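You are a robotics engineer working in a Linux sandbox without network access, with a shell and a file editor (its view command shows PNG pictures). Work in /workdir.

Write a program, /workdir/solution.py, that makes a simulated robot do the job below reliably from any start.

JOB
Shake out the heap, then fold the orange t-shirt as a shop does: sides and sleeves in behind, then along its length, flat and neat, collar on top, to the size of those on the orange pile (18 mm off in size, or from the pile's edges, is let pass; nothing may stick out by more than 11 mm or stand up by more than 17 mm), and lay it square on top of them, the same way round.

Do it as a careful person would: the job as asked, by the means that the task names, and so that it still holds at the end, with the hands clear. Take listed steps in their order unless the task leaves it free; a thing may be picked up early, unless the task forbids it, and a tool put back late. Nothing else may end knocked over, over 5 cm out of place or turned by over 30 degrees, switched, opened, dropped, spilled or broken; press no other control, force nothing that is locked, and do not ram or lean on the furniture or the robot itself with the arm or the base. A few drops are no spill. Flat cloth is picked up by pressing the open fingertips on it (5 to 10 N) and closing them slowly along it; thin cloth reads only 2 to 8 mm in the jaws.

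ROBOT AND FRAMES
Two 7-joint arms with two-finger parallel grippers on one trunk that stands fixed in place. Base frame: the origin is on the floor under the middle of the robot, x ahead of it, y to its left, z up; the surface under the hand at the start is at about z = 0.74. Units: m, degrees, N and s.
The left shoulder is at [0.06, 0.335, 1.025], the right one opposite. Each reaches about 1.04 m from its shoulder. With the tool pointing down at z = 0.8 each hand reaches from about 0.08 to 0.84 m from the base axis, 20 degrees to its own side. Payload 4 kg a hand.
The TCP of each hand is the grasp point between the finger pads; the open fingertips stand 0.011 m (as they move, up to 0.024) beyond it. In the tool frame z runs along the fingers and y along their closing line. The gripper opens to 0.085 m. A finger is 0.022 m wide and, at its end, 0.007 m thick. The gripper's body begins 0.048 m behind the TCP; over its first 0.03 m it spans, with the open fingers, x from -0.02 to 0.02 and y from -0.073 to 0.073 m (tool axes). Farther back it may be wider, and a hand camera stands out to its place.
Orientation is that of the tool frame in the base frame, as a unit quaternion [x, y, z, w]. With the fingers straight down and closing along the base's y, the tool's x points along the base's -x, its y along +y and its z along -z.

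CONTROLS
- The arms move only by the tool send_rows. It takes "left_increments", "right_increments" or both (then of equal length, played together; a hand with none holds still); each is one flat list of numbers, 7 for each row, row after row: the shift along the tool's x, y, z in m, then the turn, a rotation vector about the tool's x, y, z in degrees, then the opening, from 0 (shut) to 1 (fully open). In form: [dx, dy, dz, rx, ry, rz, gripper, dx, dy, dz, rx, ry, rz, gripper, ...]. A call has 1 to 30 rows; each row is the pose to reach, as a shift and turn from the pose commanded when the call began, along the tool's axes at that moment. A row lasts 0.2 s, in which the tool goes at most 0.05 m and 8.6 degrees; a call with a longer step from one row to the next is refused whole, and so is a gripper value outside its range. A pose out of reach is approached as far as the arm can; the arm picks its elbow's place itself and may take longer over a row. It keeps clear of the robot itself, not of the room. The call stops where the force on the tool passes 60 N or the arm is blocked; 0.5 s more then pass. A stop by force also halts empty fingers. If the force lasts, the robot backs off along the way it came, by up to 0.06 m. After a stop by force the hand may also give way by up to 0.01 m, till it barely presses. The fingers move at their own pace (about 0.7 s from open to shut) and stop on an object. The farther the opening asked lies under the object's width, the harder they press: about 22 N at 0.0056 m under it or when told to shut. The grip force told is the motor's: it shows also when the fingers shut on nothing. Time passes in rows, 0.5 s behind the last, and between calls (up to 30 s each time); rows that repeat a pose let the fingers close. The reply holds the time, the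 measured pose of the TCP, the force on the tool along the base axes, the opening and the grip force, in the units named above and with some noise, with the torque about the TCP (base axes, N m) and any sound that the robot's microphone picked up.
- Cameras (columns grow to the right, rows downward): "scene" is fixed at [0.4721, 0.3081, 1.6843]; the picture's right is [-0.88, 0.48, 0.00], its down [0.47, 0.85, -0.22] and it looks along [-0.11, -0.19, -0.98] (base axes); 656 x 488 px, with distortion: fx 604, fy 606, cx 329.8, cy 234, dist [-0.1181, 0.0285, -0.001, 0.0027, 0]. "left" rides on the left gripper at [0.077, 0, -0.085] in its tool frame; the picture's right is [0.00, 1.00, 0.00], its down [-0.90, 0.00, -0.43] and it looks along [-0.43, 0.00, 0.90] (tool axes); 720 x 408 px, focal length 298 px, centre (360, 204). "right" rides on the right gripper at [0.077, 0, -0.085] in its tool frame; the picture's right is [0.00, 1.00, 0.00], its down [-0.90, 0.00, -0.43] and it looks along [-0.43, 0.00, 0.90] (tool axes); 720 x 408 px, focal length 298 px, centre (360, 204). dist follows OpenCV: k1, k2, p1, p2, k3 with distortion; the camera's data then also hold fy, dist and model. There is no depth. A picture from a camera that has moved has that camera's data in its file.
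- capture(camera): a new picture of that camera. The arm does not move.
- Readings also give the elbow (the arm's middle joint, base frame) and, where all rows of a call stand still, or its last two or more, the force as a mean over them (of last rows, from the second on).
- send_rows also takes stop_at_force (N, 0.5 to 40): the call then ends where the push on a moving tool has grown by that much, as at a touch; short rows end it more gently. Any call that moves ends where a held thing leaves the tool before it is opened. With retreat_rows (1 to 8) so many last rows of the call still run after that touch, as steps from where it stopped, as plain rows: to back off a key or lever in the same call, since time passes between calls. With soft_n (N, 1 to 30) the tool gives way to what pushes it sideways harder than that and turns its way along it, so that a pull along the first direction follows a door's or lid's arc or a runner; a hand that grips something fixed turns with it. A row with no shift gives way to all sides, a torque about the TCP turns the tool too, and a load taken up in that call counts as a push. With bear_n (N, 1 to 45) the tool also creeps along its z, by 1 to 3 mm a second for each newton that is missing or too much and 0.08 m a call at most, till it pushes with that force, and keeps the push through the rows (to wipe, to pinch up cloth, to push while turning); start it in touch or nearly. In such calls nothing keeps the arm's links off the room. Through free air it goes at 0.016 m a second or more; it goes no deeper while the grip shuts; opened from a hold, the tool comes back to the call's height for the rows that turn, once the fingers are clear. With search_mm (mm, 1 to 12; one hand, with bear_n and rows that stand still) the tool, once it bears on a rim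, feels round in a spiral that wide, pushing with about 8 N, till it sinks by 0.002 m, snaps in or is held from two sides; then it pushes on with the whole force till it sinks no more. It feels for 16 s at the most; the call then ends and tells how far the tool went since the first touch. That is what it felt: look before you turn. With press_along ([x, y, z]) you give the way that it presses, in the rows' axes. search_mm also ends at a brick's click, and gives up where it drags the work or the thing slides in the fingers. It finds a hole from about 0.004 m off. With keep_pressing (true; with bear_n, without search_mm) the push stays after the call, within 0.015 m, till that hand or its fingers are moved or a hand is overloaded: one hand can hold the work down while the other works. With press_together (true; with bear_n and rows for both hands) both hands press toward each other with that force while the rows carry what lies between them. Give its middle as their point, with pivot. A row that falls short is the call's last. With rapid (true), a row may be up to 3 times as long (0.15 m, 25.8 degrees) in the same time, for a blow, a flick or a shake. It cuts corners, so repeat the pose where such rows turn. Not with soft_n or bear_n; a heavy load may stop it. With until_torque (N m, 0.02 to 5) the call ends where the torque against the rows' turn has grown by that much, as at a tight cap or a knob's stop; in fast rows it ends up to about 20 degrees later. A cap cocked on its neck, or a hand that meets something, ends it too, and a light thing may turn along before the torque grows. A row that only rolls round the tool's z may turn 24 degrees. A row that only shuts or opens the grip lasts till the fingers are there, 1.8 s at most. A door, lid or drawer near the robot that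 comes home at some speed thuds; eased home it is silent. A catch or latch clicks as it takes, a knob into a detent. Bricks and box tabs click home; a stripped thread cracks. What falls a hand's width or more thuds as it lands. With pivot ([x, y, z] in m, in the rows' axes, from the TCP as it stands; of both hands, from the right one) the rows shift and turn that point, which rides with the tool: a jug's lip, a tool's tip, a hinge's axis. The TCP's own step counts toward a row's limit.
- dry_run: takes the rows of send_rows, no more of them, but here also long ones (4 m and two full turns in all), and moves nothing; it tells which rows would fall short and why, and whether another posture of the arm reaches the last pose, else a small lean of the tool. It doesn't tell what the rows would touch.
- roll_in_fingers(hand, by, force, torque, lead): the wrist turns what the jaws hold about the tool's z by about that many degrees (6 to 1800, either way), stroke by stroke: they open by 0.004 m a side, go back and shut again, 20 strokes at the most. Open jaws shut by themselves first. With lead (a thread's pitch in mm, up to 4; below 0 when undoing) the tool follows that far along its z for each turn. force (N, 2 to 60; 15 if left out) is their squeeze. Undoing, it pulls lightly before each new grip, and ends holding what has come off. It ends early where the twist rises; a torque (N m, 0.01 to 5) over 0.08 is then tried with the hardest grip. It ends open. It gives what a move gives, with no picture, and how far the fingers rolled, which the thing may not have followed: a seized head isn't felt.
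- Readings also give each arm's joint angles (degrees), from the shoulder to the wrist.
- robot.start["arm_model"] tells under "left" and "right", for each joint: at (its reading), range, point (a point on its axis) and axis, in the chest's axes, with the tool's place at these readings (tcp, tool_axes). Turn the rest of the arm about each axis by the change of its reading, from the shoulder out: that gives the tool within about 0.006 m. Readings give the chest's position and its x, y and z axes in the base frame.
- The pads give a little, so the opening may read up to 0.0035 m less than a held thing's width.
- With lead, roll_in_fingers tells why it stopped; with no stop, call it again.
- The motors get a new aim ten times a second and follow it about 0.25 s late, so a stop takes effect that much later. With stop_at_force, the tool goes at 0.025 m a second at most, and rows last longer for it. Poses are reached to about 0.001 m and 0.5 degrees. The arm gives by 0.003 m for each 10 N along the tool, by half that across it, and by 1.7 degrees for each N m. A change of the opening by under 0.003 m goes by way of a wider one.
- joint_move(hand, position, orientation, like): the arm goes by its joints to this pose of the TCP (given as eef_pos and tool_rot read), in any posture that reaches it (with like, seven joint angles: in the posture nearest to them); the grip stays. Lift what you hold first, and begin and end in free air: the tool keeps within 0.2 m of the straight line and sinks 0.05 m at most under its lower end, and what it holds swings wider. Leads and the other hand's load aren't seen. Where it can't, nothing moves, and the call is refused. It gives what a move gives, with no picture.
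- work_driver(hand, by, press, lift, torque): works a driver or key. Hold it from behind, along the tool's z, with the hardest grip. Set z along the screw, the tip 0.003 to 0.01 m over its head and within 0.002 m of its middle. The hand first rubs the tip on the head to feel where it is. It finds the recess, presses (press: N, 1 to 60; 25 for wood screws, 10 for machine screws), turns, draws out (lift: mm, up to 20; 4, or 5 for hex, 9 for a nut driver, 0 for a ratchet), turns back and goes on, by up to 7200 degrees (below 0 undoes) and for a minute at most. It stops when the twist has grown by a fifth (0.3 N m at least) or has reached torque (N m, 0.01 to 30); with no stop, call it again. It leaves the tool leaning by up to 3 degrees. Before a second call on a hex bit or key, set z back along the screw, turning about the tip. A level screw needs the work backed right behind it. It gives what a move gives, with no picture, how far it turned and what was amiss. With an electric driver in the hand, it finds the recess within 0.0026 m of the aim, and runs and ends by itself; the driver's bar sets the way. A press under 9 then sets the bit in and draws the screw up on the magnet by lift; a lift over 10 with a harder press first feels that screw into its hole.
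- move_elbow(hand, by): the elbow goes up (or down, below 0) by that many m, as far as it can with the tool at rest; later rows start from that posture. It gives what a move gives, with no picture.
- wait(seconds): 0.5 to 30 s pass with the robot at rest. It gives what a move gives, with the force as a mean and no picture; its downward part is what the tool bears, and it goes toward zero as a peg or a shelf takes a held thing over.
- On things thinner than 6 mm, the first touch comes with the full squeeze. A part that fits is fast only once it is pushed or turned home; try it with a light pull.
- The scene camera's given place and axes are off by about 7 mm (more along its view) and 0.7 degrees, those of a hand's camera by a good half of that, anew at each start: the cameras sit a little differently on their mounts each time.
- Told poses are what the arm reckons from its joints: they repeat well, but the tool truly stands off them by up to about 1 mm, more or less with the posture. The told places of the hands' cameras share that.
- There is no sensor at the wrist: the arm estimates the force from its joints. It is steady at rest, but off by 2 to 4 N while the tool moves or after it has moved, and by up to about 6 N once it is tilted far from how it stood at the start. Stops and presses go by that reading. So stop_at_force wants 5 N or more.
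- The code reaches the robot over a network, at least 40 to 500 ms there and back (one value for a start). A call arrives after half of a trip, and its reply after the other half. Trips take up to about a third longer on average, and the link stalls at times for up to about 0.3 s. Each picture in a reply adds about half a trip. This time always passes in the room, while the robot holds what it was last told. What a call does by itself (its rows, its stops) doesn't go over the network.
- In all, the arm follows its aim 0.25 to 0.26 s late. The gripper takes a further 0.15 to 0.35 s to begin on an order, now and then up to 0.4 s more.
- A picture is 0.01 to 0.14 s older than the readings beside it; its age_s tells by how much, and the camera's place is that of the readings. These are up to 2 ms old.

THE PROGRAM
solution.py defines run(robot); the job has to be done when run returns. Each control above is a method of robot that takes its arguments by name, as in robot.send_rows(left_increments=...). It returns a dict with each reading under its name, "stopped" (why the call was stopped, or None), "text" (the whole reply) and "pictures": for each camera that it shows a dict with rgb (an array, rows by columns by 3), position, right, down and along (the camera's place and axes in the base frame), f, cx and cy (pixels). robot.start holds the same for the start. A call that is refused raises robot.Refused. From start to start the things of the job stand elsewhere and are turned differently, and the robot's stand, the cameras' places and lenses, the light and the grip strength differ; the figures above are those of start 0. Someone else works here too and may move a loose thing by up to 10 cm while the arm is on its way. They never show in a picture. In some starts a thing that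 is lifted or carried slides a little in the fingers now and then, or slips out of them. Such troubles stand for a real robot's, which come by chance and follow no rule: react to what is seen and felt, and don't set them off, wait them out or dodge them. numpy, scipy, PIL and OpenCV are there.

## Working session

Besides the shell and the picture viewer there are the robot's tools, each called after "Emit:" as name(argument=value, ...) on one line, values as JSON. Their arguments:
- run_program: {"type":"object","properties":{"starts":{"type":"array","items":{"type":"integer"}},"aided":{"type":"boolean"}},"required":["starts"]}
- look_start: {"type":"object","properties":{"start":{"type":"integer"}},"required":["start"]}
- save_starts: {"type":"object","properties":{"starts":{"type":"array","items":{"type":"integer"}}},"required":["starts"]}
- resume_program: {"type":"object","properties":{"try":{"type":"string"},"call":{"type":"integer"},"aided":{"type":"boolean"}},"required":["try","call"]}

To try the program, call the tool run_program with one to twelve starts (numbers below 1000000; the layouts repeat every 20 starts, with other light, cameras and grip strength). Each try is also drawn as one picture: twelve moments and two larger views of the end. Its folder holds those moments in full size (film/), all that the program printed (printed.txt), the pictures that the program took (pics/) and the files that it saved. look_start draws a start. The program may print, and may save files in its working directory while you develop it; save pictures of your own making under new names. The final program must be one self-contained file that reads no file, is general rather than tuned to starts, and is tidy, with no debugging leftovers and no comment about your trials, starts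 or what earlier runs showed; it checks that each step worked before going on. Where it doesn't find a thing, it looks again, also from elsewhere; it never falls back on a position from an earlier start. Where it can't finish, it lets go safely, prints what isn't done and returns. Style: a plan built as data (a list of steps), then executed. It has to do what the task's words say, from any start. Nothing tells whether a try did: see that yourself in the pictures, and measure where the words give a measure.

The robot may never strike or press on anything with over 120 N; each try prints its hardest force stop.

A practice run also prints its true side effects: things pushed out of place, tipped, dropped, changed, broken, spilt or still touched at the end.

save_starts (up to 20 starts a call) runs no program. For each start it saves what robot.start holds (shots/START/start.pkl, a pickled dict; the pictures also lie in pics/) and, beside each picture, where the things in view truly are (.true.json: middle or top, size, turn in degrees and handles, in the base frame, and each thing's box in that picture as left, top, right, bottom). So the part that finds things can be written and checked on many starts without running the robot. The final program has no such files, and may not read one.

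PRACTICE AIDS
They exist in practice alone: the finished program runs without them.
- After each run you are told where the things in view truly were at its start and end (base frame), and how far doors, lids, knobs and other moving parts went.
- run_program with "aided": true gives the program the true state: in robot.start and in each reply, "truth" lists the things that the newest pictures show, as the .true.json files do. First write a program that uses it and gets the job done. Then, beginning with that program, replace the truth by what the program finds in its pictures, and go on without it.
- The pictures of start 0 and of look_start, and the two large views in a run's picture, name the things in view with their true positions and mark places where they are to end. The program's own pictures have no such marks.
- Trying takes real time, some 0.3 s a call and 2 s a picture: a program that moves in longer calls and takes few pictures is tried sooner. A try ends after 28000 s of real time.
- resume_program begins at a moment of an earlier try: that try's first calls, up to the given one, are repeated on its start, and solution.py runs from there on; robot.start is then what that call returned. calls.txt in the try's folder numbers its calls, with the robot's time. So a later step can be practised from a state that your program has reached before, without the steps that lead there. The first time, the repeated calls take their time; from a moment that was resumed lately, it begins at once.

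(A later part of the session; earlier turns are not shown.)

```bash
cd /workdir/dev; ls; ls core; cat x9.py; cat b.sh; wc -l core/*.py
```

```text
b.sh
both.sh
core
e1.py
e10.py
e11.py
e12.py
e13.py
e2.py
e3.py
e4.py
e5.py
e6.py
e7.py
e8.py
e9.py
hm.py
kin.py
lib0.py
lib1.py
lib2.py
m1.py
m2.py
m3.py
m4.py
m5.py
m6.py
mix.py
mk.sh
mock.py
mont.py
pv.py
raw.py
seq.py
show.py
t6.py
t7.py
tr.py
vis.py
x1.py
x2.py
x3.py
x4.py
x5.py
x6.py
x7.py
x8.py
x9.py
a_arms.py
b_eye.py
c_1cloth.py
c_2job.py
dbg.py
def corner_bites(j, frame, depth, turn=40):
    bites = {}
    for hand, side in zip(HANDS, (1, -1)):
        s = side * np.sign(frame.along[0]); out = heading(bearing(-frame.along) - s * turn)
        near = j.shirt.outline[j.shirt.outline @ out > (j.shirt.outline @ out).max() - 0.008]
        bites[hand] = Bite(near.mean(axis=0) + 0.004 * out, out, depth, 15, (10 * -np.sign(frame.along[0]), -20 * side), -90)
    return bites
def length(j, flip):
    hands = j.hands; frame = j.spine((1, -1)); top = frame.local(j.shirt.points)[:, 0].max(); mid = frame.world((top - 0.005) / 2, 0)
    leans = {hand: pointing(side * frame.across, 25) for hand, side in zip(HANDS, (1, -1))}
    f = Frame(frame.world(top, 0), -frame.along) if flip else frame
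    hands.nip(corner_bites(j, f, 0.034, 50 if flip else 40), force=9, tilt=5)
    crease = Frame(mid, -f.along); ends = {}
    for hand in HANDS:
        out, across = crease.local(hands.tip(hand)[:2]); ends[hand] = above(crease.world(-out, across * 1.05), 0.02)
    hands.turn_over(ends, leans, 0.33)
    hands.slip_off({hand: unit(-crease.along + 0.5 * np.sign(crease.local(hands.tip(hand)[:2])[1]) * crease.across) for hand in HANDS})
    j.look(0.4 if flip else 0.22, 0.44, 0.012, across=-0.15)
def carry_open(self):
        hands = self.hands
        packet = self.shirt.box(AHEAD)[0]
        packet.origin = packet.world(packet.local(self.shirt.points)[:, 0].min(), 0)
        hands.nip({h: Bite(packet.world(0, s * 0.064), -packet.along, 0.036, 20, (0, -30 * s), -90) for h, s in zip(HANDS, (1, -1))}, force=10, tilt=8)
        grips = {hand: packet.local(hands.tip(hand)[:2]) for hand in HANDS}
        yaws = {hand: hands.pose[hand].yaw - bearing(packet.along) for hand in HANDS}
        def held(frame, along, height, turned):
            leg = {}
            for hand, (inset, across) in grips.items():
                tip = above(frame.world(along + inset * (1 - 2 * turned), across), height)
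                skew = yaws[hand] - nearest_yaw(AHEAD, yaws[hand])
                leg[hand] = dict(tip=tip, yaw=yaws[hand] - 2 * skew * turned + bearing(frame.along),
                                 lean=least_lean(hand, tip, pointing(-np.sign(across) * frame.across - 1.6 * min(turned, 1 - turned) * frame.along, 30 + 15 * min(turned, 1 - turned))))
            return leg
        end = self.pile_size[0] / 2 + 0.005
        hands.move(held(packet, 0.02, 0.08, 0), held(packet, 0.09, 0.2, 0.25), held(packet, 0.17, 0.31, 0.5))
        peek(self)
        hands.move(held(self.pile, -end - 0.02, 0.31, 0.5), {"rows": 4}, held(self.pile, -end - 0.02, PILE_TOP + 0.19, 0.5))
        hands.move(held(self.pile, -0.06, PILE_TOP + 0.17, 0.6), held(self.pile, 0.04, PILE_TOP + 0.11, 0.8),
                   held(self.pile, end - 0.025, PILE_TOP + 0.05, 1), held(self.pile, end, PILE_TOP + 0.016, 1), step=0.03)
        hands.slip_off({hand: self.pile.along for hand in HANDS})
def main(robot):
    j = restore(robot, S15); j.look(0.35, across=-0.15); length(j, FLIP); stereo(j, (0.66 if FLIP else 0.42, 0.2), 0.4)
    if not FLIP: carry_open(j); stereo(j, j.pile.origin, 0.4)
FLIP = False
#!/bin/bash
# b.sh exp.py : core + dev hooks + experiment -> solution.py
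cd /workdir/dev; cat core/[a-c]_*.py core/dbg.py "$@" > /workdir/solution.py; python3 -m py_compile /workdir/solution.py && echo ok; date
  223 core/a_arms.py
  166 core/b_eye.py
  155 core/c_1cloth.py
  269 core/c_2job.py
   42 core/dbg.py
  855 total
```

```bash
cd /workdir/dev; cat core/a_arms.py core/c_1cloth.py
```

```text
"""Shake out a heaped t-shirt, fold it as a shop does and lay it square on the pile."""
from contextlib import suppress
from dataclasses import dataclass, replace

import cv2
import numpy as np
from scipy import ndimage
from scipy.optimize import least_squares
from scipy.spatial.transform import Rotation
from scipy.stats import theilslopes

HANDS = ("left", "right")
SHOULDER = {"left": np.array([0.06, 0.335, 1.025]), "right": np.array([0.06, -0.335, 1.025])}
UPPER_ARM, FOREARM, WRIST_TO_TIP = 0.421, 0.314, 0.332
NEAREST = 0.28
TCP_TO_TIP = 0.022
TIP_TO_CAMERA = np.array([0.077, 0.0, -0.107])
HALF_JAW = 0.0425
GIVE_PER_NEWTON = 0.0003
TABLE = 0.74
UP = np.array([0.0, 0.0, 1.0])
UPRIGHT = Rotation.identity()


class Trouble(Exception):
    """A step did not work."""


def vec(*values):
    return np.array(values, float)


def unit(v):
    return np.asarray(v, float) / (np.linalg.norm(v) + 1e-12)


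def left_of(v):
    return vec(-v[1], v[0])


def heading(degrees):
    return vec(np.cos(np.radians(degrees)), np.sin(np.radians(degrees)))


def bearing(v):
    return np.degrees(np.arctan2(v[1], v[0]))


def above(xy, height):
    return vec(xy[0], xy[1], TABLE + height)


def flat(xy):
    return vec(xy[0], xy[1], 0.0)


def pointing(way, degrees):
    """The lean that swings the fingertips from straight down toward `way`."""
    return Rotation.from_rotvec(np.radians(degrees) * np.cross(unit(flat(way)), UP))


# ---------------------------------------------------------------- the arms

@dataclass
class Pose:
    """The shut fingertips' place; the tool's turn about the vertical, its lean and its opening."""
    tip: np.ndarray
    yaw: float
    lean: Rotation
    grip: float

    @property
    def rot(self):
        return self.lean * Rotation.from_euler("z", self.yaw, degrees=True) * Rotation.from_quat([0, 1, 0, 0])

    @property
    def tcp(self):
        return self.tip - TCP_TO_TIP * self.rot.apply(UP)

    def toward(self, other, part):
        lean = self.lean * Rotation.from_rotvec(part * (self.lean.inv() * other.lean).as_rotvec())
        return Pose(self.tip + part * (other.tip - self.tip), self.yaw + part * (other.yaw - self.yaw),
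                    lean, self.grip + part * (other.grip - self.grip))


def highest_elbow(wrist):
    """Where the elbow is at its highest; both it and the wrist are reckoned from the shoulder."""
    reach, out = np.linalg.norm(wrist), unit(wrist)
    along = (UPPER_ARM ** 2 - FOREARM ** 2 + reach ** 2) / (2 * reach)
    return along * out + np.sqrt(max(0.0, UPPER_ARM ** 2 - along ** 2)) * unit(UP - out * out[2])


def stretch(hand, tip, axis):
    """How far the wrist is from the shoulder, and how far it is bent with the elbow up."""
    wrist = tip - WRIST_TO_TIP * axis - SHOULDER[hand]
    return np.linalg.norm(wrist), np.degrees(np.arccos(np.clip(unit(wrist - highest_elbow(wrist)) @ axis, -1, 1)))


def least_lean(hand, tip, start=UPRIGHT, way=None, farthest=0.7):
    """The least further lean, outward or toward `way`, with which the arm reaches `tip` at ease."""
    out = (tip - SHOULDER[hand])[:2]
    way = out if way is None else way * np.sign(way @ out)
    sense = -1 if stretch(hand, tip, start.apply(-UP))[0] < NEAREST else 1
    for degrees in range(0, 75 * sense, sense):
        lean = pointing(way, degrees) * start
        reach, bend = stretch(hand, tip, lean.apply(-UP))
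        if NEAREST <= reach <= farthest and bend <= 105:
            return lean
    raise Trouble(f"the {hand} hand cannot reach {np.round(tip, 2)}")


def level_lean(hand, tip, yaw, wish):
    """The lean that keeps both fingertips at the same height, as near as may be to `wish` (a way times degrees)."""
    return least_lean(hand, tip, pointing(heading(yaw), heading(yaw) @ wish), way=heading(yaw), farthest=0.685)


def nearest_yaw(closing, near):
    """The yaw nearest to `near` at which the jaws close along `closing`."""
    return (bearing(closing) - near) % 180 + near - 90


class Arms:
    """Moves the hands through legs. A leg gives, for each hand, the fields of Pose that change."""

    def __init__(self, robot):
        self.robot = robot
        self.reply = robot.start
        self.pose = {}
        self.pushed_in = dict.fromkeys(HANDS, 0.0)
        for hand in HANDS:
            width = self.width(hand)
            self.measure(hand, -90.0, min(1.0, width / (2 * HALF_JAW)) if width > 0.015 else 0.0)

    def measure(self, hand, near_yaw, grip):
        rot = Rotation.from_quat(self.reply[hand + "_tool_rot"])
        axis = rot.apply(UP)
        lean = pointing(axis[:2], np.degrees(np.arccos(np.clip(-axis[2], -1, 1))))
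        yaw = (bearing((lean.inv() * rot).apply([-1, 0, 0])) - near_yaw + 180) % 360 + near_yaw - 180
        self.pose[hand] = Pose(np.array(self.reply[hand + "_eef_pos"]) + TCP_TO_TIP * axis, yaw, lean, grip)

    def tip(self, hand):
        return self.pose[hand].tip.copy()

    def width(self, hand):
        return self.reply[hand + "_gripper_width"]

    def holds(self, hand):
        return self.pose[hand].grip == 0 and self.width(hand) > 0.0007

    def check_hold(self, hands):
        for hand in hands:
            if not self.holds(hand):
                raise Trouble(f"the {hand} hand has no cloth in it")

    def rows(self, legs, step, turn):
        """Cuts the legs into rows, each a Pose for every hand that moves."""
        now = {hand: self.pose[hand] for hand in HANDS if any(hand in leg for leg in legs)}
        rows = []
        for leg in legs:
            goal, count = {}, leg.get("rows", 1)
            for hand, pose in now.items():
                change = dict(leg.get(hand, {}))
                if "tip" in change and "lean" not in change:
                    change["lean"] = least_lean(hand, change["tip"])
                goal[hand] = replace(pose, **change)
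                swing = np.degrees((pose.lean.inv() * goal[hand].lean).magnitude())
                angle = np.hypot(abs(goal[hand].yaw - pose.yaw), swing) + 0.3 * min(swing, abs(goal[hand].yaw - pose.yaw))
                way = np.linalg.norm(goal[hand].tip - pose.tip) + TCP_TO_TIP * np.radians(swing)
                count = max(count, int(np.ceil(way / leg.get("step", step))), int(np.ceil(angle / turn)))
            rows += [{hand: now[hand].toward(goal[hand], k / count) for hand in now} for k in range(1, count + 1)]
            now = goal
        return rows

    def send(self, rows, **options):
        """One call of send_rows. Tells whether the hands came to its last row."""
        increments = {}
        for hand in rows[0]:
            rot = self.pose[hand].rot
            origin, back = self.pose[hand].tcp + self.pushed_in[hand] * rot.apply(UP), rot.inv()
            increments[hand + "_increments"] = [
                float(value) for row in rows for value in
                (*back.apply(row[hand].tcp - origin), *(back * row[hand].rot).as_rotvec(degrees=True), row[hand].grip)]
        self.reply = self.robot.send_rows(**increments, **options)
        arrived = not self.reply["stopped"]
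        for hand, goal in rows[-1].items():
            self.measure(hand, (self.pose[hand].yaw + goal.yaw) / 2, goal.grip)
            self.pushed_in[hand] = GIVE_PER_NEWTON * options.get("bear_n", 0.0)
            arrived = arrived and np.linalg.norm(self.tip(hand) - goal.tip) < 0.015
        return arrived

    def move(self, *legs, step=0.048, turn=8.2, **options):
        """Plays the legs. After a stop in mid-air with the cloth still in hand it goes on, twice at most."""
        rows, stops = self.rows(legs, step, turn), 0
        while rows:
            part, rows = rows[:30], rows[30:]
            held = [hand for hand in part[0] if self.holds(hand) and all(row[hand].grip == 0 for row in part)]
            arrived = self.send(part, **options)
            self.check_hold(held)
            if not arrived:
                stops += 1
                low = min(self.tip(hand)[2] for hand in part[0]) < TABLE + 0.15
                if stops > 2 or low or not held or not self.reply["stopped"]:
                    raise Trouble(f"a move fell short ({self.reply['stopped'] or 'out of reach'})")
                gaps = [sum(np.linalg.norm(row[hand].tip - self.tip(hand)) for hand in row) for row in part]
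                rest = part[int(np.argmin(gaps)):] + rows
                rows = self.rows([{hand: vars(pose) for hand, pose in rest[0].items()}], step / 2, turn) + rest[1:]

    def ease(self, hands=HANDS):
        """Raises an elbow that has drifted out to the side, where it could meet the room or the other arm."""
        for hand in hands:
            pose, elbow = self.pose[hand], self.reply[hand + "_elbow"] - SHOULDER[hand]
            top = highest_elbow(pose.tip - WRIST_TO_TIP * pose.rot.apply(UP) - SHOULDER[hand])
            if np.linalg.norm(top - elbow) > 0.06 and top[2] > elbow[2] + 0.003:
                with suppress(self.robot.Refused):
                    self.reply = self.robot.move_elbow(hand=hand, by=float(top[2] - elbow[2] + 0.01))

    def camera_at(self, hand, xy, height, yaw=-90.0, tipped=14):
        """The change that puts the hand's camera over `xy`, with the open fingers out of its way."""
        lean = start = pointing(heading(yaw + 180), tipped)
        for _ in range(3):
            tip = above(xy, height) - Pose(None, yaw, lean, 1.0).rot.apply(TIP_TO_CAMERA)
            lean = least_lean(hand, tip, start)
        return dict(tip=tip, yaw=yaw, lean=lean, grip=1.0)


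# ---------------------------------------------------------------- handling cloth

FINGER_WIDTH = 0.022
NIP_OPENING = 0.45
NIP_HALF = NIP_OPENING * HALF_JAW
YAW_RANGE = {"left": (-290, -40), "right": (-250, 0)}


@dataclass
class Bite:
    """A place on the cloth's edge and the way out there; how much to take; how far the jaws may be turned off it."""
    edge: np.ndarray
    outward: np.ndarray
    depth: float = 0.028
    play: float = 15.0
    lean: tuple = (0.0, 0.0)
    yaw: float = None


def touching(hand, spot, yaw, play, wish=(0.0, 0.0)):
    """The easiest pose within `play` of `yaw` in which both fingertips touch a level surface at `spot`."""
    choices = {}
    for turn in np.linspace(-play, play, 13):
        try:
            lean = level_lean(hand, spot, yaw + turn, wish)
        except Trouble:
            continue
        angle, axis = lean.magnitude(), lean.apply(-UP)
        if angle < 1.0 and YAW_RANGE[hand][0] <= yaw + turn <= YAW_RANGE[hand][1]:
            corner = min(1.0, 4 * angle) * FINGER_WIDTH / 2 * (np.cos(angle) * unit(flat(axis)) + np.sin(angle) * UP)
            choices[np.linalg.norm(np.degrees(angle) * unit(axis[:2]) - wish) + abs(turn) * (0.25 + 25 / play)] = Pose(spot + corner, yaw + turn, lean, NIP_OPENING)
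    if not choices:
        raise Trouble(f"the {hand} hand cannot touch the table at {np.round(spot[:2], 2)}")
    return choices[min(choices)]


def stand_off(hand, pose):
    """A pose over this one, drawn back if the hand leans: there the other arm is passed low."""
    tip = pose.tip + 0.06 * UP - 0.12 * flat(pose.lean.apply(-UP))
    return replace(pose, tip=tip, lean=least_lean(hand, tip, pose.lean))


class Hands(Arms):
    """Takes up, shakes and lets go of cloth."""

    def __init__(self, robot):
        super().__init__(robot)
        self.outer_finger = {}

    def holding(self):
        return [hand for hand in HANDS if self.holds(hand)]

    def span(self):
        return np.linalg.norm(self.tip("left") - self.tip("right"))

    def aim(self, hand, bite, tilt):
        """The pose of the open jaws on the table at a bite, and the way to the outer finger."""
        near = bite.yaw or np.clip(bearing(bite.edge - SHOULDER[hand][:2]) - 180, -200, -100)
        yaw = nearest_yaw(bite.outward, near)
        pose = touching(hand, above(bite.edge + (NIP_HALF - bite.depth) * bite.outward, 0), yaw, bite.play, bite.lean)
        outward = heading(bearing(bite.outward) + pose.yaw - yaw)
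        return replace(pose, lean=pointing(-outward, tilt) * pose.lean), outward

    def come_down(self, poses, short):
        """Comes from above to `short` before the poses, along the fingers."""
        self.ease(poses)
        poses = {hand: replace(pose, tip=pose.tip - short * pose.lean.apply(-UP)) for hand, pose in poses.items()}
        self.move({hand: vars(stand_off(hand, pose)) for hand, pose in poses.items()},
                  *({hand: vars(replace(pose, tip=pose.tip + up * UP)) for hand, pose in poses.items()} for up in (0.04, 0)))

    def nip(self, bites, force=7.0, tilt=0.0, start=0.012):
        """Presses the open fingertips on the cloth. The inner finger stays put while the outer one sweeps the edge to it."""
        poses, outward = {}, {}
        for hand, bite in bites.items():
            poses[hand], outward[hand] = self.aim(hand, bite, tilt)
            self.outer_finger[hand] = np.sign(poses[hand].rot.apply([0, 1, 0])[:2] @ outward[hand])
        self.come_down(poses, start)
        shut = {hand: dict(tip=self.tip(hand) - NIP_HALF * flat(outward[hand]), lean=self.pose[hand].lean, grip=0.0)
                for hand in bites}
        self.send(self.rows([{"rows": 4}, {"rows": 4, **shut}, {"rows": 2}], 0.04, 8), bear_n=force)
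        self.check_hold(bites)

    def shifted(self, hand, by):
        return dict(tip=self.tip(hand) + by, lean=self.pose[hand].lean)

    def shake(self, by=0.06, times=2):
        hands = self.holding()
        self.move(*({hand: self.shifted(hand, -drop * UP) for hand in hands} for drop in (by, 0) * times),
                  step=0.14, rapid=True)

    def release(self, hands, sweep=0.012):
        """Opens with the inner finger at rest, so that the outer one strokes the edge flat, and lifts."""
        outward = {hand: unit(flat(self.pose[hand].rot.apply([0, self.outer_finger[hand], 0]))) for hand in hands}
        away = {hand: (NIP_HALF + sweep) * outward[hand] for hand in hands}
        self.move({"rows": 4, **{hand: {**self.shifted(hand, NIP_HALF * outward[hand]), "grip": NIP_OPENING} for hand in hands}},
                  {"rows": 2, **{hand: self.shifted(hand, away[hand] + 0.003 * UP) for hand in hands}},
                  {hand: self.shifted(hand, away[hand] + 0.09 * UP) for hand in hands})

    def turn_over(self, ends, leans, rise=0.5, rows=12):
        """Carries the held edge over to `ends` as a page is turned. The hands turn so that the edge does not twist."""
        starts, goals = {hand: self.pose[hand] for hand in ends}, {}
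        for hand, start in starts.items():
            skew = start.yaw - nearest_yaw(ends[hand] - start.tip, start.yaw)
            goals[hand] = replace(start, tip=ends[hand], yaw=start.yaw - 2 * skew, lean=leans[hand])

        def leg(part):
            changes = {}
            for hand, start in starts.items():
                pose, way = start.toward(goals[hand], part), ends[hand] - start.tip
                tip = start.tip + way * (1 - np.cos(np.pi * part)) / 2 + rise * np.linalg.norm(way) * np.sin(np.pi * part) * UP
                changes[hand] = dict(tip=tip, yaw=pose.yaw, lean=least_lean(hand, tip, pose.lean))
            return changes

        self.move(*(leg(k / rows) for k in range(1, rows + 1)))

    def slide(self, poses, by, force=6.0):
        """Presses the fingertips on the cloth and slides it over the table."""
        self.come_down({hand: replace(pose, grip=0.3) for hand, pose in poses.items()}, 0.012)
        self.send(self.rows([{"rows": 10, **{hand: {} for hand in poses}}], 0.015, 8), bear_n=force)
        self.move({"step": 0.02, **{hand: self.shifted(hand, flat(by[hand]) - self.pushed_in[hand] * UP) for hand in poses}})
        self.move({hand: self.shifted(hand, 0.06 * UP) for hand in poses})

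    def slip_off(self, ways, opening=0.2):
        """Opens a little and draws the fingers off the edge, each hand along its way."""
        self.move({hand: dict(grip=opening) for hand in ways}, {"rows": 3},
                  {"rows": 3, **{hand: self.shifted(hand, 0.025 * flat(way) + 0.015 * UP) for hand, way in ways.items()}},
                  {hand: self.shifted(hand, 0.04 * flat(way) + 0.07 * UP) for hand, way in ways.items()})

    def pull_taut(self, most):
        """Parts the hands until the cloth between them pulls, and gives the span with a little slack."""
        apart = unit(self.tip("left") - self.tip("right")) * max(0.0, most - self.span()) / 2
        self.send(self.rows([{"left": dict(tip=self.tip("left") + apart), "right": dict(tip=self.tip("right") - apart)}], 0.006, 8),
                  stop_at_force=6)
        self.check_hold(HANDS)
        return self.span() - 0.012


class Pair:
    """Poses of two hands that hold the ends of one edge of the cloth and keep it from twisting."""

    def __init__(self, hands, span):
        self.span = span
        turn = bearing(hands.tip("left") - hands.tip("right")) - 90
        self.yaw = {hand: hands.pose[hand].yaw - turn for hand in HANDS}

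    def at(self, frame, along, height, lean=UPRIGHT, level=False):
        leg = {}
        for hand, side in zip(HANDS, (1, -1)):
            yaw = np.clip(self.yaw[hand] + bearing(frame.along), *YAW_RANGE[hand])
            tip = above(frame.world(along, side * self.span / 2), height)
            pose = touching(hand, tip, yaw, 24) if level else Pose(tip, yaw, least_lean(hand, tip, lean), 0.0)
            leg[hand] = {**vars(pose), "grip": 0.0}
        return leg
```

```bash
cd /workdir/dev; cat core/c_2job.py
```

```text
# ---------------------------------------------------------------- the job

AHEAD = vec(1, 0)
PILE_TOP = 0.04
PARK = {"right": dict(tip=above((0.47, -0.26), 0.25), yaw=-130.0, grip=NIP_OPENING)}


class Job:
    def __init__(self, robot):
        self.robot = robot
        self.hands = Hands(robot)
        self.mount = np.zeros(6)
        self.mount_known = False
        self.pile = self.pile_size = None
        self.lane = self.lane_width = None
        self.shirt = None

    # ---- looking

    def photo(self, xy, height, yaw):
        self.hands.ease()
        self.hands.move({"left": self.hands.camera_at("left", xy, height, yaw), **PARK})
        return Photo(self.robot.capture(camera="left")["pictures"]["left"])

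    def find(self, choose, plane, viewpoints):
        """Looks from one viewpoint after the other until `choose` finds a patch that has been seen all round."""
        view, patch = TopView(plane), None
        for viewpoint in viewpoints:
            view.add(self.photo(*viewpoint), self.mount)
            patch = choose(view)
            if patch and len(patch.out_of_sight) < 12:
                break
        if patch is None:
            raise Trouble("the cloth is not in sight")
        return patch

    def find_pile(self):
        def folded(view):
            for patch in view.patches(GRID[..., 1] < 0.25):
                size = patch.box(AHEAD)[1]
                if len(patch.lettering) > 100 and patch.area > 0.82 * size.prod() and 0.17 < min(size) and max(size) < 0.3:
                    return patch

        guess = self.pile.origin if self.pile else vec(0.44, -0.05)
        offsets = (0, 0.06), (0.12, 0.06), (-0.08, -0.04), (0.05, 0.15)
        patch = self.find(folded, PILE_TOP - 0.004, [(guess + offset, 0.44, -180) for offset in offsets])
        self.pile, self.pile_size = patch.box(patch.points.mean(axis=0) - patch.lettering.mean(axis=0))

    def look(self, along=0.3, height=0.56, plane=SHEET_HEIGHT, across=0.0):
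        """The shirt as it lies now."""
        off_pile = np.any(abs(self.pile.local(GRID)) > self.pile_size / 2 + 0.018, axis=-1)

        def in_lane(view):
            return max(view.patches(off_pile), default=None, key=lambda patch: np.sum(abs(self.lane.local(patch.points)[:, 1]) < 0.2))

        offsets = (0, 0.06), (0, -0.1), (0.12, 0.16), (0.0, -0.22)
        self.shirt = self.find(in_lane, plane, [(self.lane.world(along + a, across + c), height, -90) for a, c in offsets])
        return self.shirt

    def survey(self):
        """Finds the pile, and the free lane of table between it and whatever stands on the left."""
        view = TopView(0)
        view.add(self.photo((0.51, 0.5), 0.56, -90), self.mount)
        near = view.border(0, 0.40, 0.2, (0.28, 0.58))
        left = view.border(1, 0.47, 0.68, (near + 0.03, near + 0.25))
        self.find_pile()
        beside = GRID[np.all(abs(self.pile.local(GRID)) < self.pile_size / 2 + 0.015, axis=-1)]
        right = max(beside[beside[:, 0] < max(near + 0.25, self.pile.origin[0]), 1])
        self.lane = Frame(vec(near, min((left + right) / 2, right + 0.28)), AHEAD)
        self.lane_width = 2 * (left - self.lane.origin[1])

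    def calibrate(self):
        if not self.mount_known:
            viewpoints = (0.42, 0.05, 0.56, -90), (0.33, 0.0, 0.4, -180), (0.3, -0.05, 0.56, -270)
            photos = [self.photo(self.lane.world(along, across), height, yaw) for along, across, height, yaw in viewpoints]
            self.mount, self.mount_known = fit_mount(photos, self.shirt), True

    # ---- shaking out

    def tip_bite(self, tip):
        return Bite(tip, self.shirt.outward(tip), depth=0.034, play=90)

    def draw_out(self):
        """Shakes the shirt out from the left hand and lays it down in a line, toward the left."""
        hands, lane = self.hands, self.lane
        hands.move({"left": dict(tip=hands.tip("left") + 0.1 * UP), **PARK},
                   {"left": dict(tip=above(lane.world(0.4, -0.14), 0.58), yaw=-180.0)})
        hands.shake(0.07)
        hands.move({"left": dict(tip=above(lane.world(0.49, -0.21), 0.5))},
                   {"left": dict(tip=above(lane.world(0.15, 0.2), 0.03))})
        hands.release(["left"])

    def lay_toward_robot(self):
        """Shakes the shirt out between both hands and lays it down with the held edge nearest."""
        hands, lane = self.hands, self.lane
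        pair = Pair(hands, hands.span() - 0.005)
        hands.move({hand: dict(tip=hands.tip(hand) + 0.12 * UP) for hand in HANDS}, pair.at(lane, 0.36, 0.5))
        pair.span = min(hands.pull_taut(min(pair.span + 0.12, 0.58)), self.lane_width - 0.04)
        hands.move(pair.at(lane, 0.36, 0.5))
        hands.shake()
        hands.move(pair.at(lane, 0.53, 0.46), {"rows": 2}, pair.at(lane, 0.53, 0.42), pair.at(lane, 0.17, 0.06),
                   pair.at(lane, 0.08, 0.012))
        hands.release(HANDS)

    def spread(self):
        """Hangs the shirt from its ends, then from what hung lowest, until it lands with a straight hem."""
        right, left = self.shirt.ends()
        for _ in range(4):
            self.hands.nip({"left": self.tip_bite(left), "right": self.tip_bite(right)})
            self.lay_toward_robot()
            shirt = self.look()
            if shirt.hem(AHEAD):
                return True
            left, right, lowest = (shirt.tip(way) for way in (vec(-0.5, 1), vec(-0.5, -1), AHEAD))
            if np.linalg.norm(lowest - left) < np.linalg.norm(lowest - right):
                left = lowest
            else:
                right = lowest
        return False

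    def shake_out(self):
        """Ends with the shirt face down and its hem farthest. Each round swaps its left and right, which turns it over."""
        self.look()
        for _ in range(8):
            self.hands.nip({"left": self.tip_bite(self.shirt.ends()[0])})
            self.draw_out()
            right, left = self.look().ends()
            if np.linalg.norm(left - right) > 0.47 and self.spread() and len(self.shirt.lettering) < 80:
                return
        raise Trouble("the shirt does not come out face down")

    def corner_bite(self, frame, side, **how):
        """A bite across a side edge, at the end where the frame has its origin."""
        across = np.median(self.shirt.edge(frame, vec(0, side), 0.008, 0.03)[:, 1])
        inside = across - side * 0.02
        along = np.median(self.shirt.edge(frame, vec(-1, 0), inside - 0.015, inside + 0.015)[:, 0])
        return Bite(frame.world(along + 0.014, across), side * frame.across, **how)

    def lay_flat(self):
        """Hangs the shirt by its hem in front of the table and draws it up over the edge, which spreads the sleeves."""
        hands, lane = self.hands, self.lane
        hem = self.shirt.hem(AHEAD)
        if not hem:
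            raise Trouble("the hem does not lie straight")
        hands.nip({hand: self.corner_bite(hem[0], side, play=10) for hand, side in zip(HANDS, (-1, 1))}, force=10, tilt=8)
        pair, back = Pair(hands, hands.span() + 0.005), pointing(-AHEAD, 15)
        hands.move({hand: dict(tip=hands.tip(hand) + vec(-0.08, 0, 0.1)) for hand in HANDS},
                   pair.at(lane, 0.2, 0.33), pair.at(lane, 0.1, 0.53), pair.at(lane, -0.04, 0.53), {"rows": 5})
        end = max(0.53, 0.75 - lane.origin[0])
        hands.move(pair.at(lane, -0.08, 0.46), pair.at(lane, -0.08, 0.22, back), pair.at(lane, 0.05, 0.18, back),
                   pair.at(lane, 0.16, 0.1), pair.at(lane, 0.27, 0.07),
                   pair.at(lane, end - 0.1, 0.04, level=True), pair.at(lane, end, 0.006, level=True))
        hands.release(HANDS)
        self.look()

    # ---- folding

    def spine(self, sides, half_width=0.0):
        """The frame from the hem toward the collar: midway between two side edges, or `half_width` inside one."""
        shirt = self.shirt
        frame = Frame(vec(shirt.tip(AHEAD)[0], shirt.points[:, 1].mean()), -AHEAD)
        for _ in range(3):
            lines = [fit_line(shirt.edge(frame, vec(0, side), 0.05, 0.25)) - vec(0, side * half_width) for side in sides]
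            slope, offset = np.mean(lines, axis=0)
            frame = Frame(frame.world(0, offset), unit(frame.along + slope * frame.across))
            frame.origin = frame.world(np.median(shirt.edge(frame, vec(-1, 0), -0.08, 0.08)[:, 0]), 0)
        return frame

    def fold(self, crease, bites, leans, loop, height, rise=0.5):
        """Folds over the line across `crease` at its origin; the flap points along it at first. `loop` is what the bend takes up."""
        hands = self.hands
        hands.nip(bites, force=9, tilt=5)
        ends = {}
        for hand in bites:
            out, across = crease.local(hands.tip(hand)[:2])
            ends[hand] = above(crease.world(loop - out, across), height)
        hands.turn_over(ends, leans, rise)
        hands.slip_off({hand: -crease.along for hand in bites})

    def sleeve_bite(self, frame, side, at=0.335, **how):
        return Bite(frame.world(*np.median(self.shirt.edge(frame, vec(0, side), at, at + 0.025), axis=0)), side * frame.across, **how)

    @property
    def half_width(self):
        return self.pile_size[1] / 2

    def fold_right(self):
        frame = self.spine((1, -1))
        out = frame.across
        bites = {"left": self.corner_bite(frame, 1, depth=0.02), "right": self.sleeve_bite(frame, 1)}
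        leans = {"left": pointing(AHEAD + 1.2 * out, 35), "right": pointing(-out, 15)}
        self.fold(Frame(frame.world(0, self.half_width), out), bites, leans, 0.012, 0.018)
        self.look()

    def slide_over(self):
        """Slides the shirt up to the pile, where the right hand reaches the left sleeve. That sleeve trails out flat."""
        frame = self.spine((1,), self.half_width)
        beside = max(self.pile.world(*self.pile_size / 2 * (end, 1))[1] for end in (1, -1))
        goal = Frame(vec(max(0.79, self.lane.origin[0] + 0.53), beside + self.half_width + 0.04), -AHEAD)
        spots = {"left": (0.06, 0.08), "right": (0.39, 0.075)}
        poses = {"left": touching("left", above(frame.world(*spots["left"]), 0.004), -180, 10, (20, 0)),
                 "right": touching("right", above(frame.world(*spots["right"]), 0.004), -90, 10, (0, 30))}
        self.hands.slide(poses, {hand: goal.world(*spot) - frame.world(*spot) for hand, spot in spots.items()})
        self.look(0.35, across=-0.1)

    def fold_left(self):
        frame = self.spine((1,), self.half_width)
        out = -frame.across
        bites = {"left": self.corner_bite(frame, -1, depth=0.02, lean=(40, 0)),
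                 "right": self.sleeve_bite(frame, -1, play=60, lean=45 * heading(50))}
        leans = {"left": pointing(AHEAD + 0.7 * out, 40), "right": pointing(out, 45)}
        self.fold(Frame(frame.world(0, -self.half_width), out), bites, leans, 0.012, 0.018)
        self.look(0.35, across=-0.15)

    def end_bites(self, frame, depth):
        """Bites near both corners of the end where the frame has its origin, with the hands leaning apart."""
        bites = {}
        for hand, side in zip(HANDS, (1, -1)):
            across = side * np.sign(frame.along[0]) * (self.half_width - 0.025)
            along = np.median(self.shirt.edge(frame, vec(-1, 0), across - 0.012, across + 0.012)[:, 0])
            bites[hand] = Bite(frame.world(along, across), -frame.along, depth, 40, (0, -25 * side), -90)
        return bites

    def fold_length(self):
        frame = self.spine((1, -1))
        hem_goal = frame.local(self.shirt.points)[:, 0].max() - 0.005
        leans = {hand: pointing(side * frame.across, 25) for hand, side in zip(HANDS, (1, -1))}
        self.fold(Frame(frame.world(hem_goal / 2, 0), -frame.along), self.end_bites(frame, 0.028), leans, 0.0, 0.02, 0.33)
        self.look(0.22, 0.44, 0.012, across=-0.15)

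    def lay_on_pile(self):
        """Lifts the packet by its fold and turns it over onto the pile, drawing it up over the pile's collar end."""
        hands = self.hands
        self.find_pile()
        packet, pile = self.shirt.box(-AHEAD)[0], Frame(self.pile.origin, -self.pile.along)
        packet.origin = packet.world(packet.local(self.shirt.points)[:, 0].min(), 0)
        hands.nip(self.end_bites(packet, 0.028), force=10, tilt=8)
        grips = {hand: packet.local(hands.tip(hand)[:2]) for hand in HANDS}
        yaws = {hand: hands.pose[hand].yaw - bearing(-packet.along) for hand in HANDS}

        def held(frame, along, height, turned):
            leg = {}
            for hand, (inset, across) in grips.items():
                tip = above(frame.world(along + inset * (1 - 2 * turned), across), height)
                skew = yaws[hand] - nearest_yaw(AHEAD, yaws[hand])
                leg[hand] = dict(tip=tip, yaw=yaws[hand] - 2 * skew * turned + bearing(-frame.along),
                                 lean=least_lean(hand, tip, pointing(-across * frame.across, 35 if hand == "left" else 15)))
            return leg

        end = self.pile_size[0] / 2 + 0.005
        hands.move(held(packet, 0.02, 0.08, 0), held(packet, 0.09, 0.2, 0.25), held(packet, 0.15, 0.31, 0.5))
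        peek(self)
        hands.move(held(pile, -end - 0.02, 0.31, 0.5), {"rows": 4}, held(pile, -end - 0.02, PILE_TOP + 0.2, 0.5))
        peek(self)
        hands.move(held(pile, -0.06, PILE_TOP + 0.17, 0.6), held(pile, 0.04, PILE_TOP + 0.11, 0.8),
                   held(pile, end - 0.025, PILE_TOP + 0.05, 1), held(pile, end, PILE_TOP + 0.018, 1), step=0.03)
        peek(self)
        hands.slip_off({hand: pile.along for hand in HANDS})

    def let_go(self):
        held = self.hands.holding()
        if len(held) == 2:
            self.hands.move(*({hand: dict(tip=above(self.hands.tip(hand), 0.08)) for hand in held},))
        for hand in held:
            self.hands.move({hand: dict(tip=above(self.lane.world(0.25, 0.1 if hand == "left" else -0.12), 0.06))})
        self.hands.move({hand: dict(grip=NIP_OPENING) for hand in HANDS}, {"rows": 3},
                        {hand: dict(tip=above(self.hands.tip(hand), max(0.15, self.hands.tip(hand)[2] - TABLE))) for hand in HANDS})
```

```bash
cd /workdir/dev; cat core/b_eye.py core/dbg.py
```

```text
# ---------------------------------------------------------------- seeing

CELL = 0.002
GRID = np.stack(np.meshgrid(np.arange(0.08, 1.0, CELL), np.arange(-0.4, 0.78, CELL), indexing="ij"), -1)
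OPEN_FINGER = np.array([(180, 230), (280, 230), (280, 310), (240, 408), (0, 408), (0, 300), (110, 290)])
MOUNT_SCATTER = np.array([0.004, 0.004, 0.006, 0.007, 0.007, 0.007])
SHEET_HEIGHT = 0.004


class Photo:
    """A hand camera's picture. Its tones are log red/green, green/blue and brightness against the bare table."""

    def __init__(self, picture):
        self.camera = picture
        light = np.log(cv2.GaussianBlur(picture["rgb"].astype(np.float32), (0, 0), 0.7) + 4)
        tone = np.dstack([light[..., 0] - light[..., 1], light[..., 1] - light[..., 2], light[..., 0]])
        near_fingers = np.zeros(tone.shape[:2], np.uint8)
        for finger in OPEN_FINGER, OPEN_FINGER * [-1, 1] + [tone.shape[1], 0]:
            cv2.fillPoly(near_fingers, [finger.astype(np.int32)], 1)
        plain = tone[(near_fingers == 0) & (tone[..., 0] + tone[..., 1] < 0.6)]
        self.tone = tone - np.median(plain[plain[:, 2] >= np.median(plain[:, 2])], axis=0)
        fingers = (near_fingers > 0) & (self.tone[..., 2] < -0.8) & ~is_orange(self.tone)
        self.free = ~ndimage.binary_dilation(ndimage.binary_opening(fingers), iterations=5)

    def pixels(self, points, mount):
        """The rows and columns of points of the base frame. `mount` is how far the camera sits shifted and turned."""
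        camera = self.camera
        axes = np.array([camera["right"], camera["down"], camera["along"]])
        local = ((points - camera["position"]) @ axes.T - mount[:3]) @ Rotation.from_rotvec(mount[3:]).as_matrix()
        scale = camera["f"] / np.maximum(local[..., 2], 1e-3)
        return camera["cy"] - 0.5 + scale * local[..., 1], camera["cx"] - 0.5 + scale * local[..., 0]


def is_orange(tone):
    return (tone[..., 0] > 0.24) & (tone[..., 1] > 0.25) & (tone[..., 2] > -1.7)


def widened(mask, by):
    return ndimage.distance_transform_edt(~mask) * CELL <= by if mask.any() else mask


def fit_line(points):
    """Slope and offset of the line that most of the points follow."""
    if len(points) < 8:
        raise Trouble("an edge of the shirt is not where it should be")
    return np.array(theilslopes(points[:, 1], points[:, 0], method="joint")[:2])


@dataclass
class Frame:
    """A place on the table, with a direction along it; across is to its left."""
    origin: np.ndarray
    along: np.ndarray

    @property
    def across(self):
        return left_of(self.along)

    def world(self, along, across):
        return self.origin + along * self.along + across * self.across

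    def local(self, xy):
        return (xy - self.origin) @ np.array([self.along, self.across]).T


class TopView:
    """Hand camera pictures laid onto a level plane, as maps over GRID."""

    def __init__(self, height):
        self.points = np.dstack([GRID, np.full(GRID.shape[:2], TABLE + height)])
        self.tone = np.zeros(self.points.shape, np.float32)
        self.seen = np.zeros(GRID.shape[:2], bool)

    def add(self, photo, mount):
        row, column = (np.clip(v, -9, 9999).astype(np.float32) for v in photo.pixels(self.points, mount))
        new = (cv2.remap(photo.free.astype(np.uint8), column, row, cv2.INTER_NEAREST) > 0) & ~self.seen
        self.tone[new] = cv2.remap(photo.tone, column, row, cv2.INTER_LINEAR, borderMode=cv2.BORDER_REPLICATE)[new]
        self.seen |= new

    def patches(self, within=True):
        """The separate pieces of orange cloth, the largest first."""
        orange = ndimage.binary_closing(ndimage.binary_opening(is_orange(self.tone) & within), iterations=2)
        labels, count = ndimage.label(ndimage.binary_fill_holes(orange))
        sizes = np.bincount(labels.ravel(), minlength=count + 1)[1:] * CELL ** 2
        return [Patch(self, labels == k + 1) for k in np.argsort(-sizes) if sizes[k] > 0.003]

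    def border(self, axis, start, end, strip):
        """The first straight edge that crosses `strip` of the other axis, going from `start` toward `end`."""
        ticks, others = (GRID[:, 0, 0], GRID[0, :, 1])[::1 - 2 * axis]
        tone, seen = (np.swapaxes(a, 0, axis)[:, (others > strip[0]) & (others < strip[1])] for a in (self.tone, self.seen))
        steps = np.abs(tone[4:] - tone[:-4]).sum(axis=2) * (seen[4:] & seen[:-4])
        strength, ticks = np.median(steps, axis=1), ticks[2:-2]
        found = ticks[(strength > 0.15) & ((ticks - start) * (ticks - end) < 0)]
        return found[np.argmin(abs(found - start))] + np.sign(end - start) * 2 * CELL if len(found) else end


class Patch:
    """One piece of cloth as seen from above."""

    def __init__(self, view, mask):
        self.view, self.mask = view, mask
        self.points = GRID[mask]
        self.area = len(self.points) * CELL ** 2
        contour = max(cv2.findContours(mask.astype(np.uint8), cv2.RETR_EXTERNAL, cv2.CHAIN_APPROX_NONE)[0], key=len)
        self.outline = GRID[contour[:, 0, 1], contour[:, 0, 0]]
        self.out_of_sight = GRID[ndimage.binary_dilation(mask, iterations=3) & ~view.seen]
        tone = view.tone[mask]
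        self.lettering = self.points[(tone[:, 0] < 0.3) & (tone[:, 1] < 0.1) & (tone[:, 2] < -0.7)]

    def tip(self, way):
        return self.outline[np.argmax(self.outline @ way)]

    def ends(self):
        """The two points that lie farthest apart, the right one first."""
        way = max((heading(degrees) for degrees in range(0, 180, 3)), key=lambda v: np.ptp(self.outline @ v))
        return self.tip(-way), self.tip(way)

    def outward(self, tip):
        return unit(tip - self.points[np.linalg.norm(self.points - tip, axis=1) < 0.05].mean(axis=0))

    def edge(self, frame, way, low, high):
        """The outermost points toward `way` (along, across in the frame), over a stretch of the other axis."""
        axis = int(abs(way[1]))
        local = frame.local(self.points)
        slices = (local[abs(local[:, 1 - axis] - at) < 1.5 * CELL] for at in np.arange(low, high, 2 * CELL))
        return np.array([part[np.argmax(part @ way)] for part in slices if len(part)]).reshape(-1, 2)

    def box(self, way):
        """The frame at the middle of the smallest box round it, along the side nearest to `way`, and its size."""
        angle = cv2.minAreaRect(self.outline.astype(np.float32) * 1000)[2]
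        frame = Frame(vec(0, 0), max((heading(angle + 90 * k) for k in range(4)), key=lambda v: v @ way))
        local = frame.local(self.outline)
        return Frame(frame.world(*(local.min(axis=0) + local.max(axis=0)) / 2), frame.along), np.ptp(local, axis=0) + CELL

    def hem(self, way):
        """The frame at the middle of a straight hem at the end toward `way`, along the shirt, and the hem's width."""
        corners = [self.tip(way + side * left_of(way)) for side in (1, -1)]
        frame = Frame(np.mean(corners, axis=0), left_of(unit(corners[0] - corners[1])))
        width = np.linalg.norm(corners[0] - corners[1])
        if not 0.30 < width < 0.39:
            return None
        end = self.edge(frame, vec(-1, 0), -0.45 * width, 0.45 * width)
        sides = np.vstack([self.edge(frame, vec(0, side), 0.02, 0.17) for side in (1, -1)])
        if np.ptp(end[:, 0]) > 0.025 or np.abs(abs(sides[:, 1]) - width / 2).max() > 0.035:
            return None
        return frame, width


def fit_mount(photos, shirt):
    """How the camera sits on its mount: so that its pictures of the spread shirt's outline agree best."""
    rim = GRID[widened(shirt.mask, 0.012) & widened(~shirt.mask, 0.012)]
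    points = np.column_stack([rim, np.full(len(rim), TABLE + SHEET_HEIGHT)])
    maps = [cv2.GaussianBlur(np.clip(photo.tone[..., :2].sum(axis=2), 0.25, 0.75), (0, 0), 2.0) for photo in photos]
    weights = np.array([ndimage.map_coordinates(1.0 * ndimage.binary_erosion(photo.free, iterations=10),
                                                photo.pixels(points, np.zeros(6)), order=0) for photo in photos])

    def misfit(scaled):
        mount = (scaled - 1) * MOUNT_SCATTER
        seen = np.array([ndimage.map_coordinates(image, photo.pixels(points, mount), order=1, mode="nearest")
                         for photo, image in zip(photos, maps)])
        mean = (seen * weights).sum(axis=0) / np.maximum(weights.sum(axis=0), 1)
        return np.concatenate([((seen - mean) * weights).ravel(), 0.08 * (scaled - 1)])

    return (least_squares(misfit, np.ones(6), loss="soft_l1", f_scale=0.1, diff_step=0.01).x - 1) * MOUNT_SCATTER


# ---------------------------------------------------------------- development hooks
import os, pickle, time, traceback
T0 = time.time()
def say(*a):
    with open("log.txt", "a") as f: print(*a, file=f)
class Spy:
    def __init__(s, robot): s.r = robot; s.start = robot.start; s.Refused = robot.Refused; s.n = 0; s.last = robot.start; s.truth = robot.start.get("truth"); s.calls = 0
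    def __getattr__(s, name):
        def call(**kw):
            import sys
            rep = getattr(s.r, name)(**kw); s.calls += 1
            names = [f.name for f in traceback.extract_stack()[:-1] if f.name not in ("call", "send", "move", "<module>", "run", "picture", "photo", "find", "_run_code", "_run_module_as_main", "main", "<listcomp>", "<lambda>", "_run")]
            if name == "capture":
                s.n += 1; s.truth = rep.get("truth")
                if "Mock" not in type(s.r).__name__:
                    pickle.dump({"pic": rep["pictures"][kw["camera"]], "truth": s.truth, "state": {k: v for k, v in s.last.items() if k not in ("pictures", "truth")}}, open(f"cap_{s.n:03d}_{kw['camera']}_{(names or [0])[-1]}.pkl", "wb"))
                t = next((t for t in s.truth or [] if t["name"] == "orange t-shirt"), None)
                say(f"#{s.calls} cap {s.n} {kw['camera']} {'/'.join(names[-3:])}", f"open {t['lies_open']} top {t['top_z']}" if t and "lies_open" in t else "")
            else:
                s.last = rep
                say(f"#{s.calls} r{time.time()-T0:.0f} t{rep['t']:.0f} {'/'.join(names[-3:])} " + " ".join(f"{h[0].upper()}{np.round(rep[h+'_eef_pos'],3).tolist()} w{rep[h+'_gripper_width']*1000:.1f} F{np.linalg.norm(rep[h+'_force']):.0f}" + (f" E{np.round(rep[h+'_elbow'],2).tolist()}" if name == "move_elbow" or rep[h+'_elbow'][1] < -0.35 else "") for h in HANDS if h + "_increments" in kw or kw.get("hand") == h), ("STOP " + rep["stopped"][:110]) if rep["stopped"] else "", *[l[:200] for l in rep["text"].split("\n") if "out of reach" in l])
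            return rep
        return call
def run(robot):
    try: main(Spy(robot))
    except Exception as e:
        say(traceback.format_exc()); print("EXC", repr(e)[:100])
def state(j): say("STATE", dict(lane=j.lane.origin.round(4).tolist(), lw=round(float(j.lane_width), 3), pile=j.pile.origin.round(4).tolist(), pa=j.pile.along.round(4).tolist(), ps=j.pile_size.round(4).tolist(), mount=j.mount.round(5).tolist()))
def restore(robot, d):
    j = Job(robot); j.lane = Frame(vec(*d["lane"]), AHEAD); j.lane_width = d["lw"]; j.pile = Frame(vec(*d["pile"]), vec(*d["pa"])); j.pile_size = vec(*d["ps"]); j.mount = vec(*d["mount"]); j.mount_known = True
    return j
S15 = dict(lane=[0.218, 0.336], lw=0.56, pile=[0.3996, -0.0767], pa=[0.9864, 0.1644], ps=[0.2331, 0.2111], mount=[-0.0045, 0.002, 0.0024, -0.001, -0.0016, -0.0042])
def stereo(j, xy, h=0.36):
    for d in (-1, 1): j.photo(vec(*xy) + d * vec(0.035, 0.035) + vec(0, 0.04), h, -90)
def peek(j, tag=""):
    j.robot.capture(camera="scene"); t = next((t for t in j.robot.truth or [] if t["name"] == "orange t-shirt"), None)
    if t:
        c = np.array(t["own_corners"]); n = np.array(t["neck"]); m = c[:2].mean(0); across = unit(c[0] - c[1]) * np.sign(c[0, 1] - c[1, 1]); down = unit(n - m); nor = unit(np.cross(down, across))
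        s = c[2:][np.argsort(-c[2:, 1])]
        say("PEEK", tag, "neck", n.tolist(), "tips(out of plane +x/up, across)", [(int(1000 * (p - m) @ nor), int(1000 * (p - n) @ across)) for p in s], "z", s[:, 2].tolist())
```

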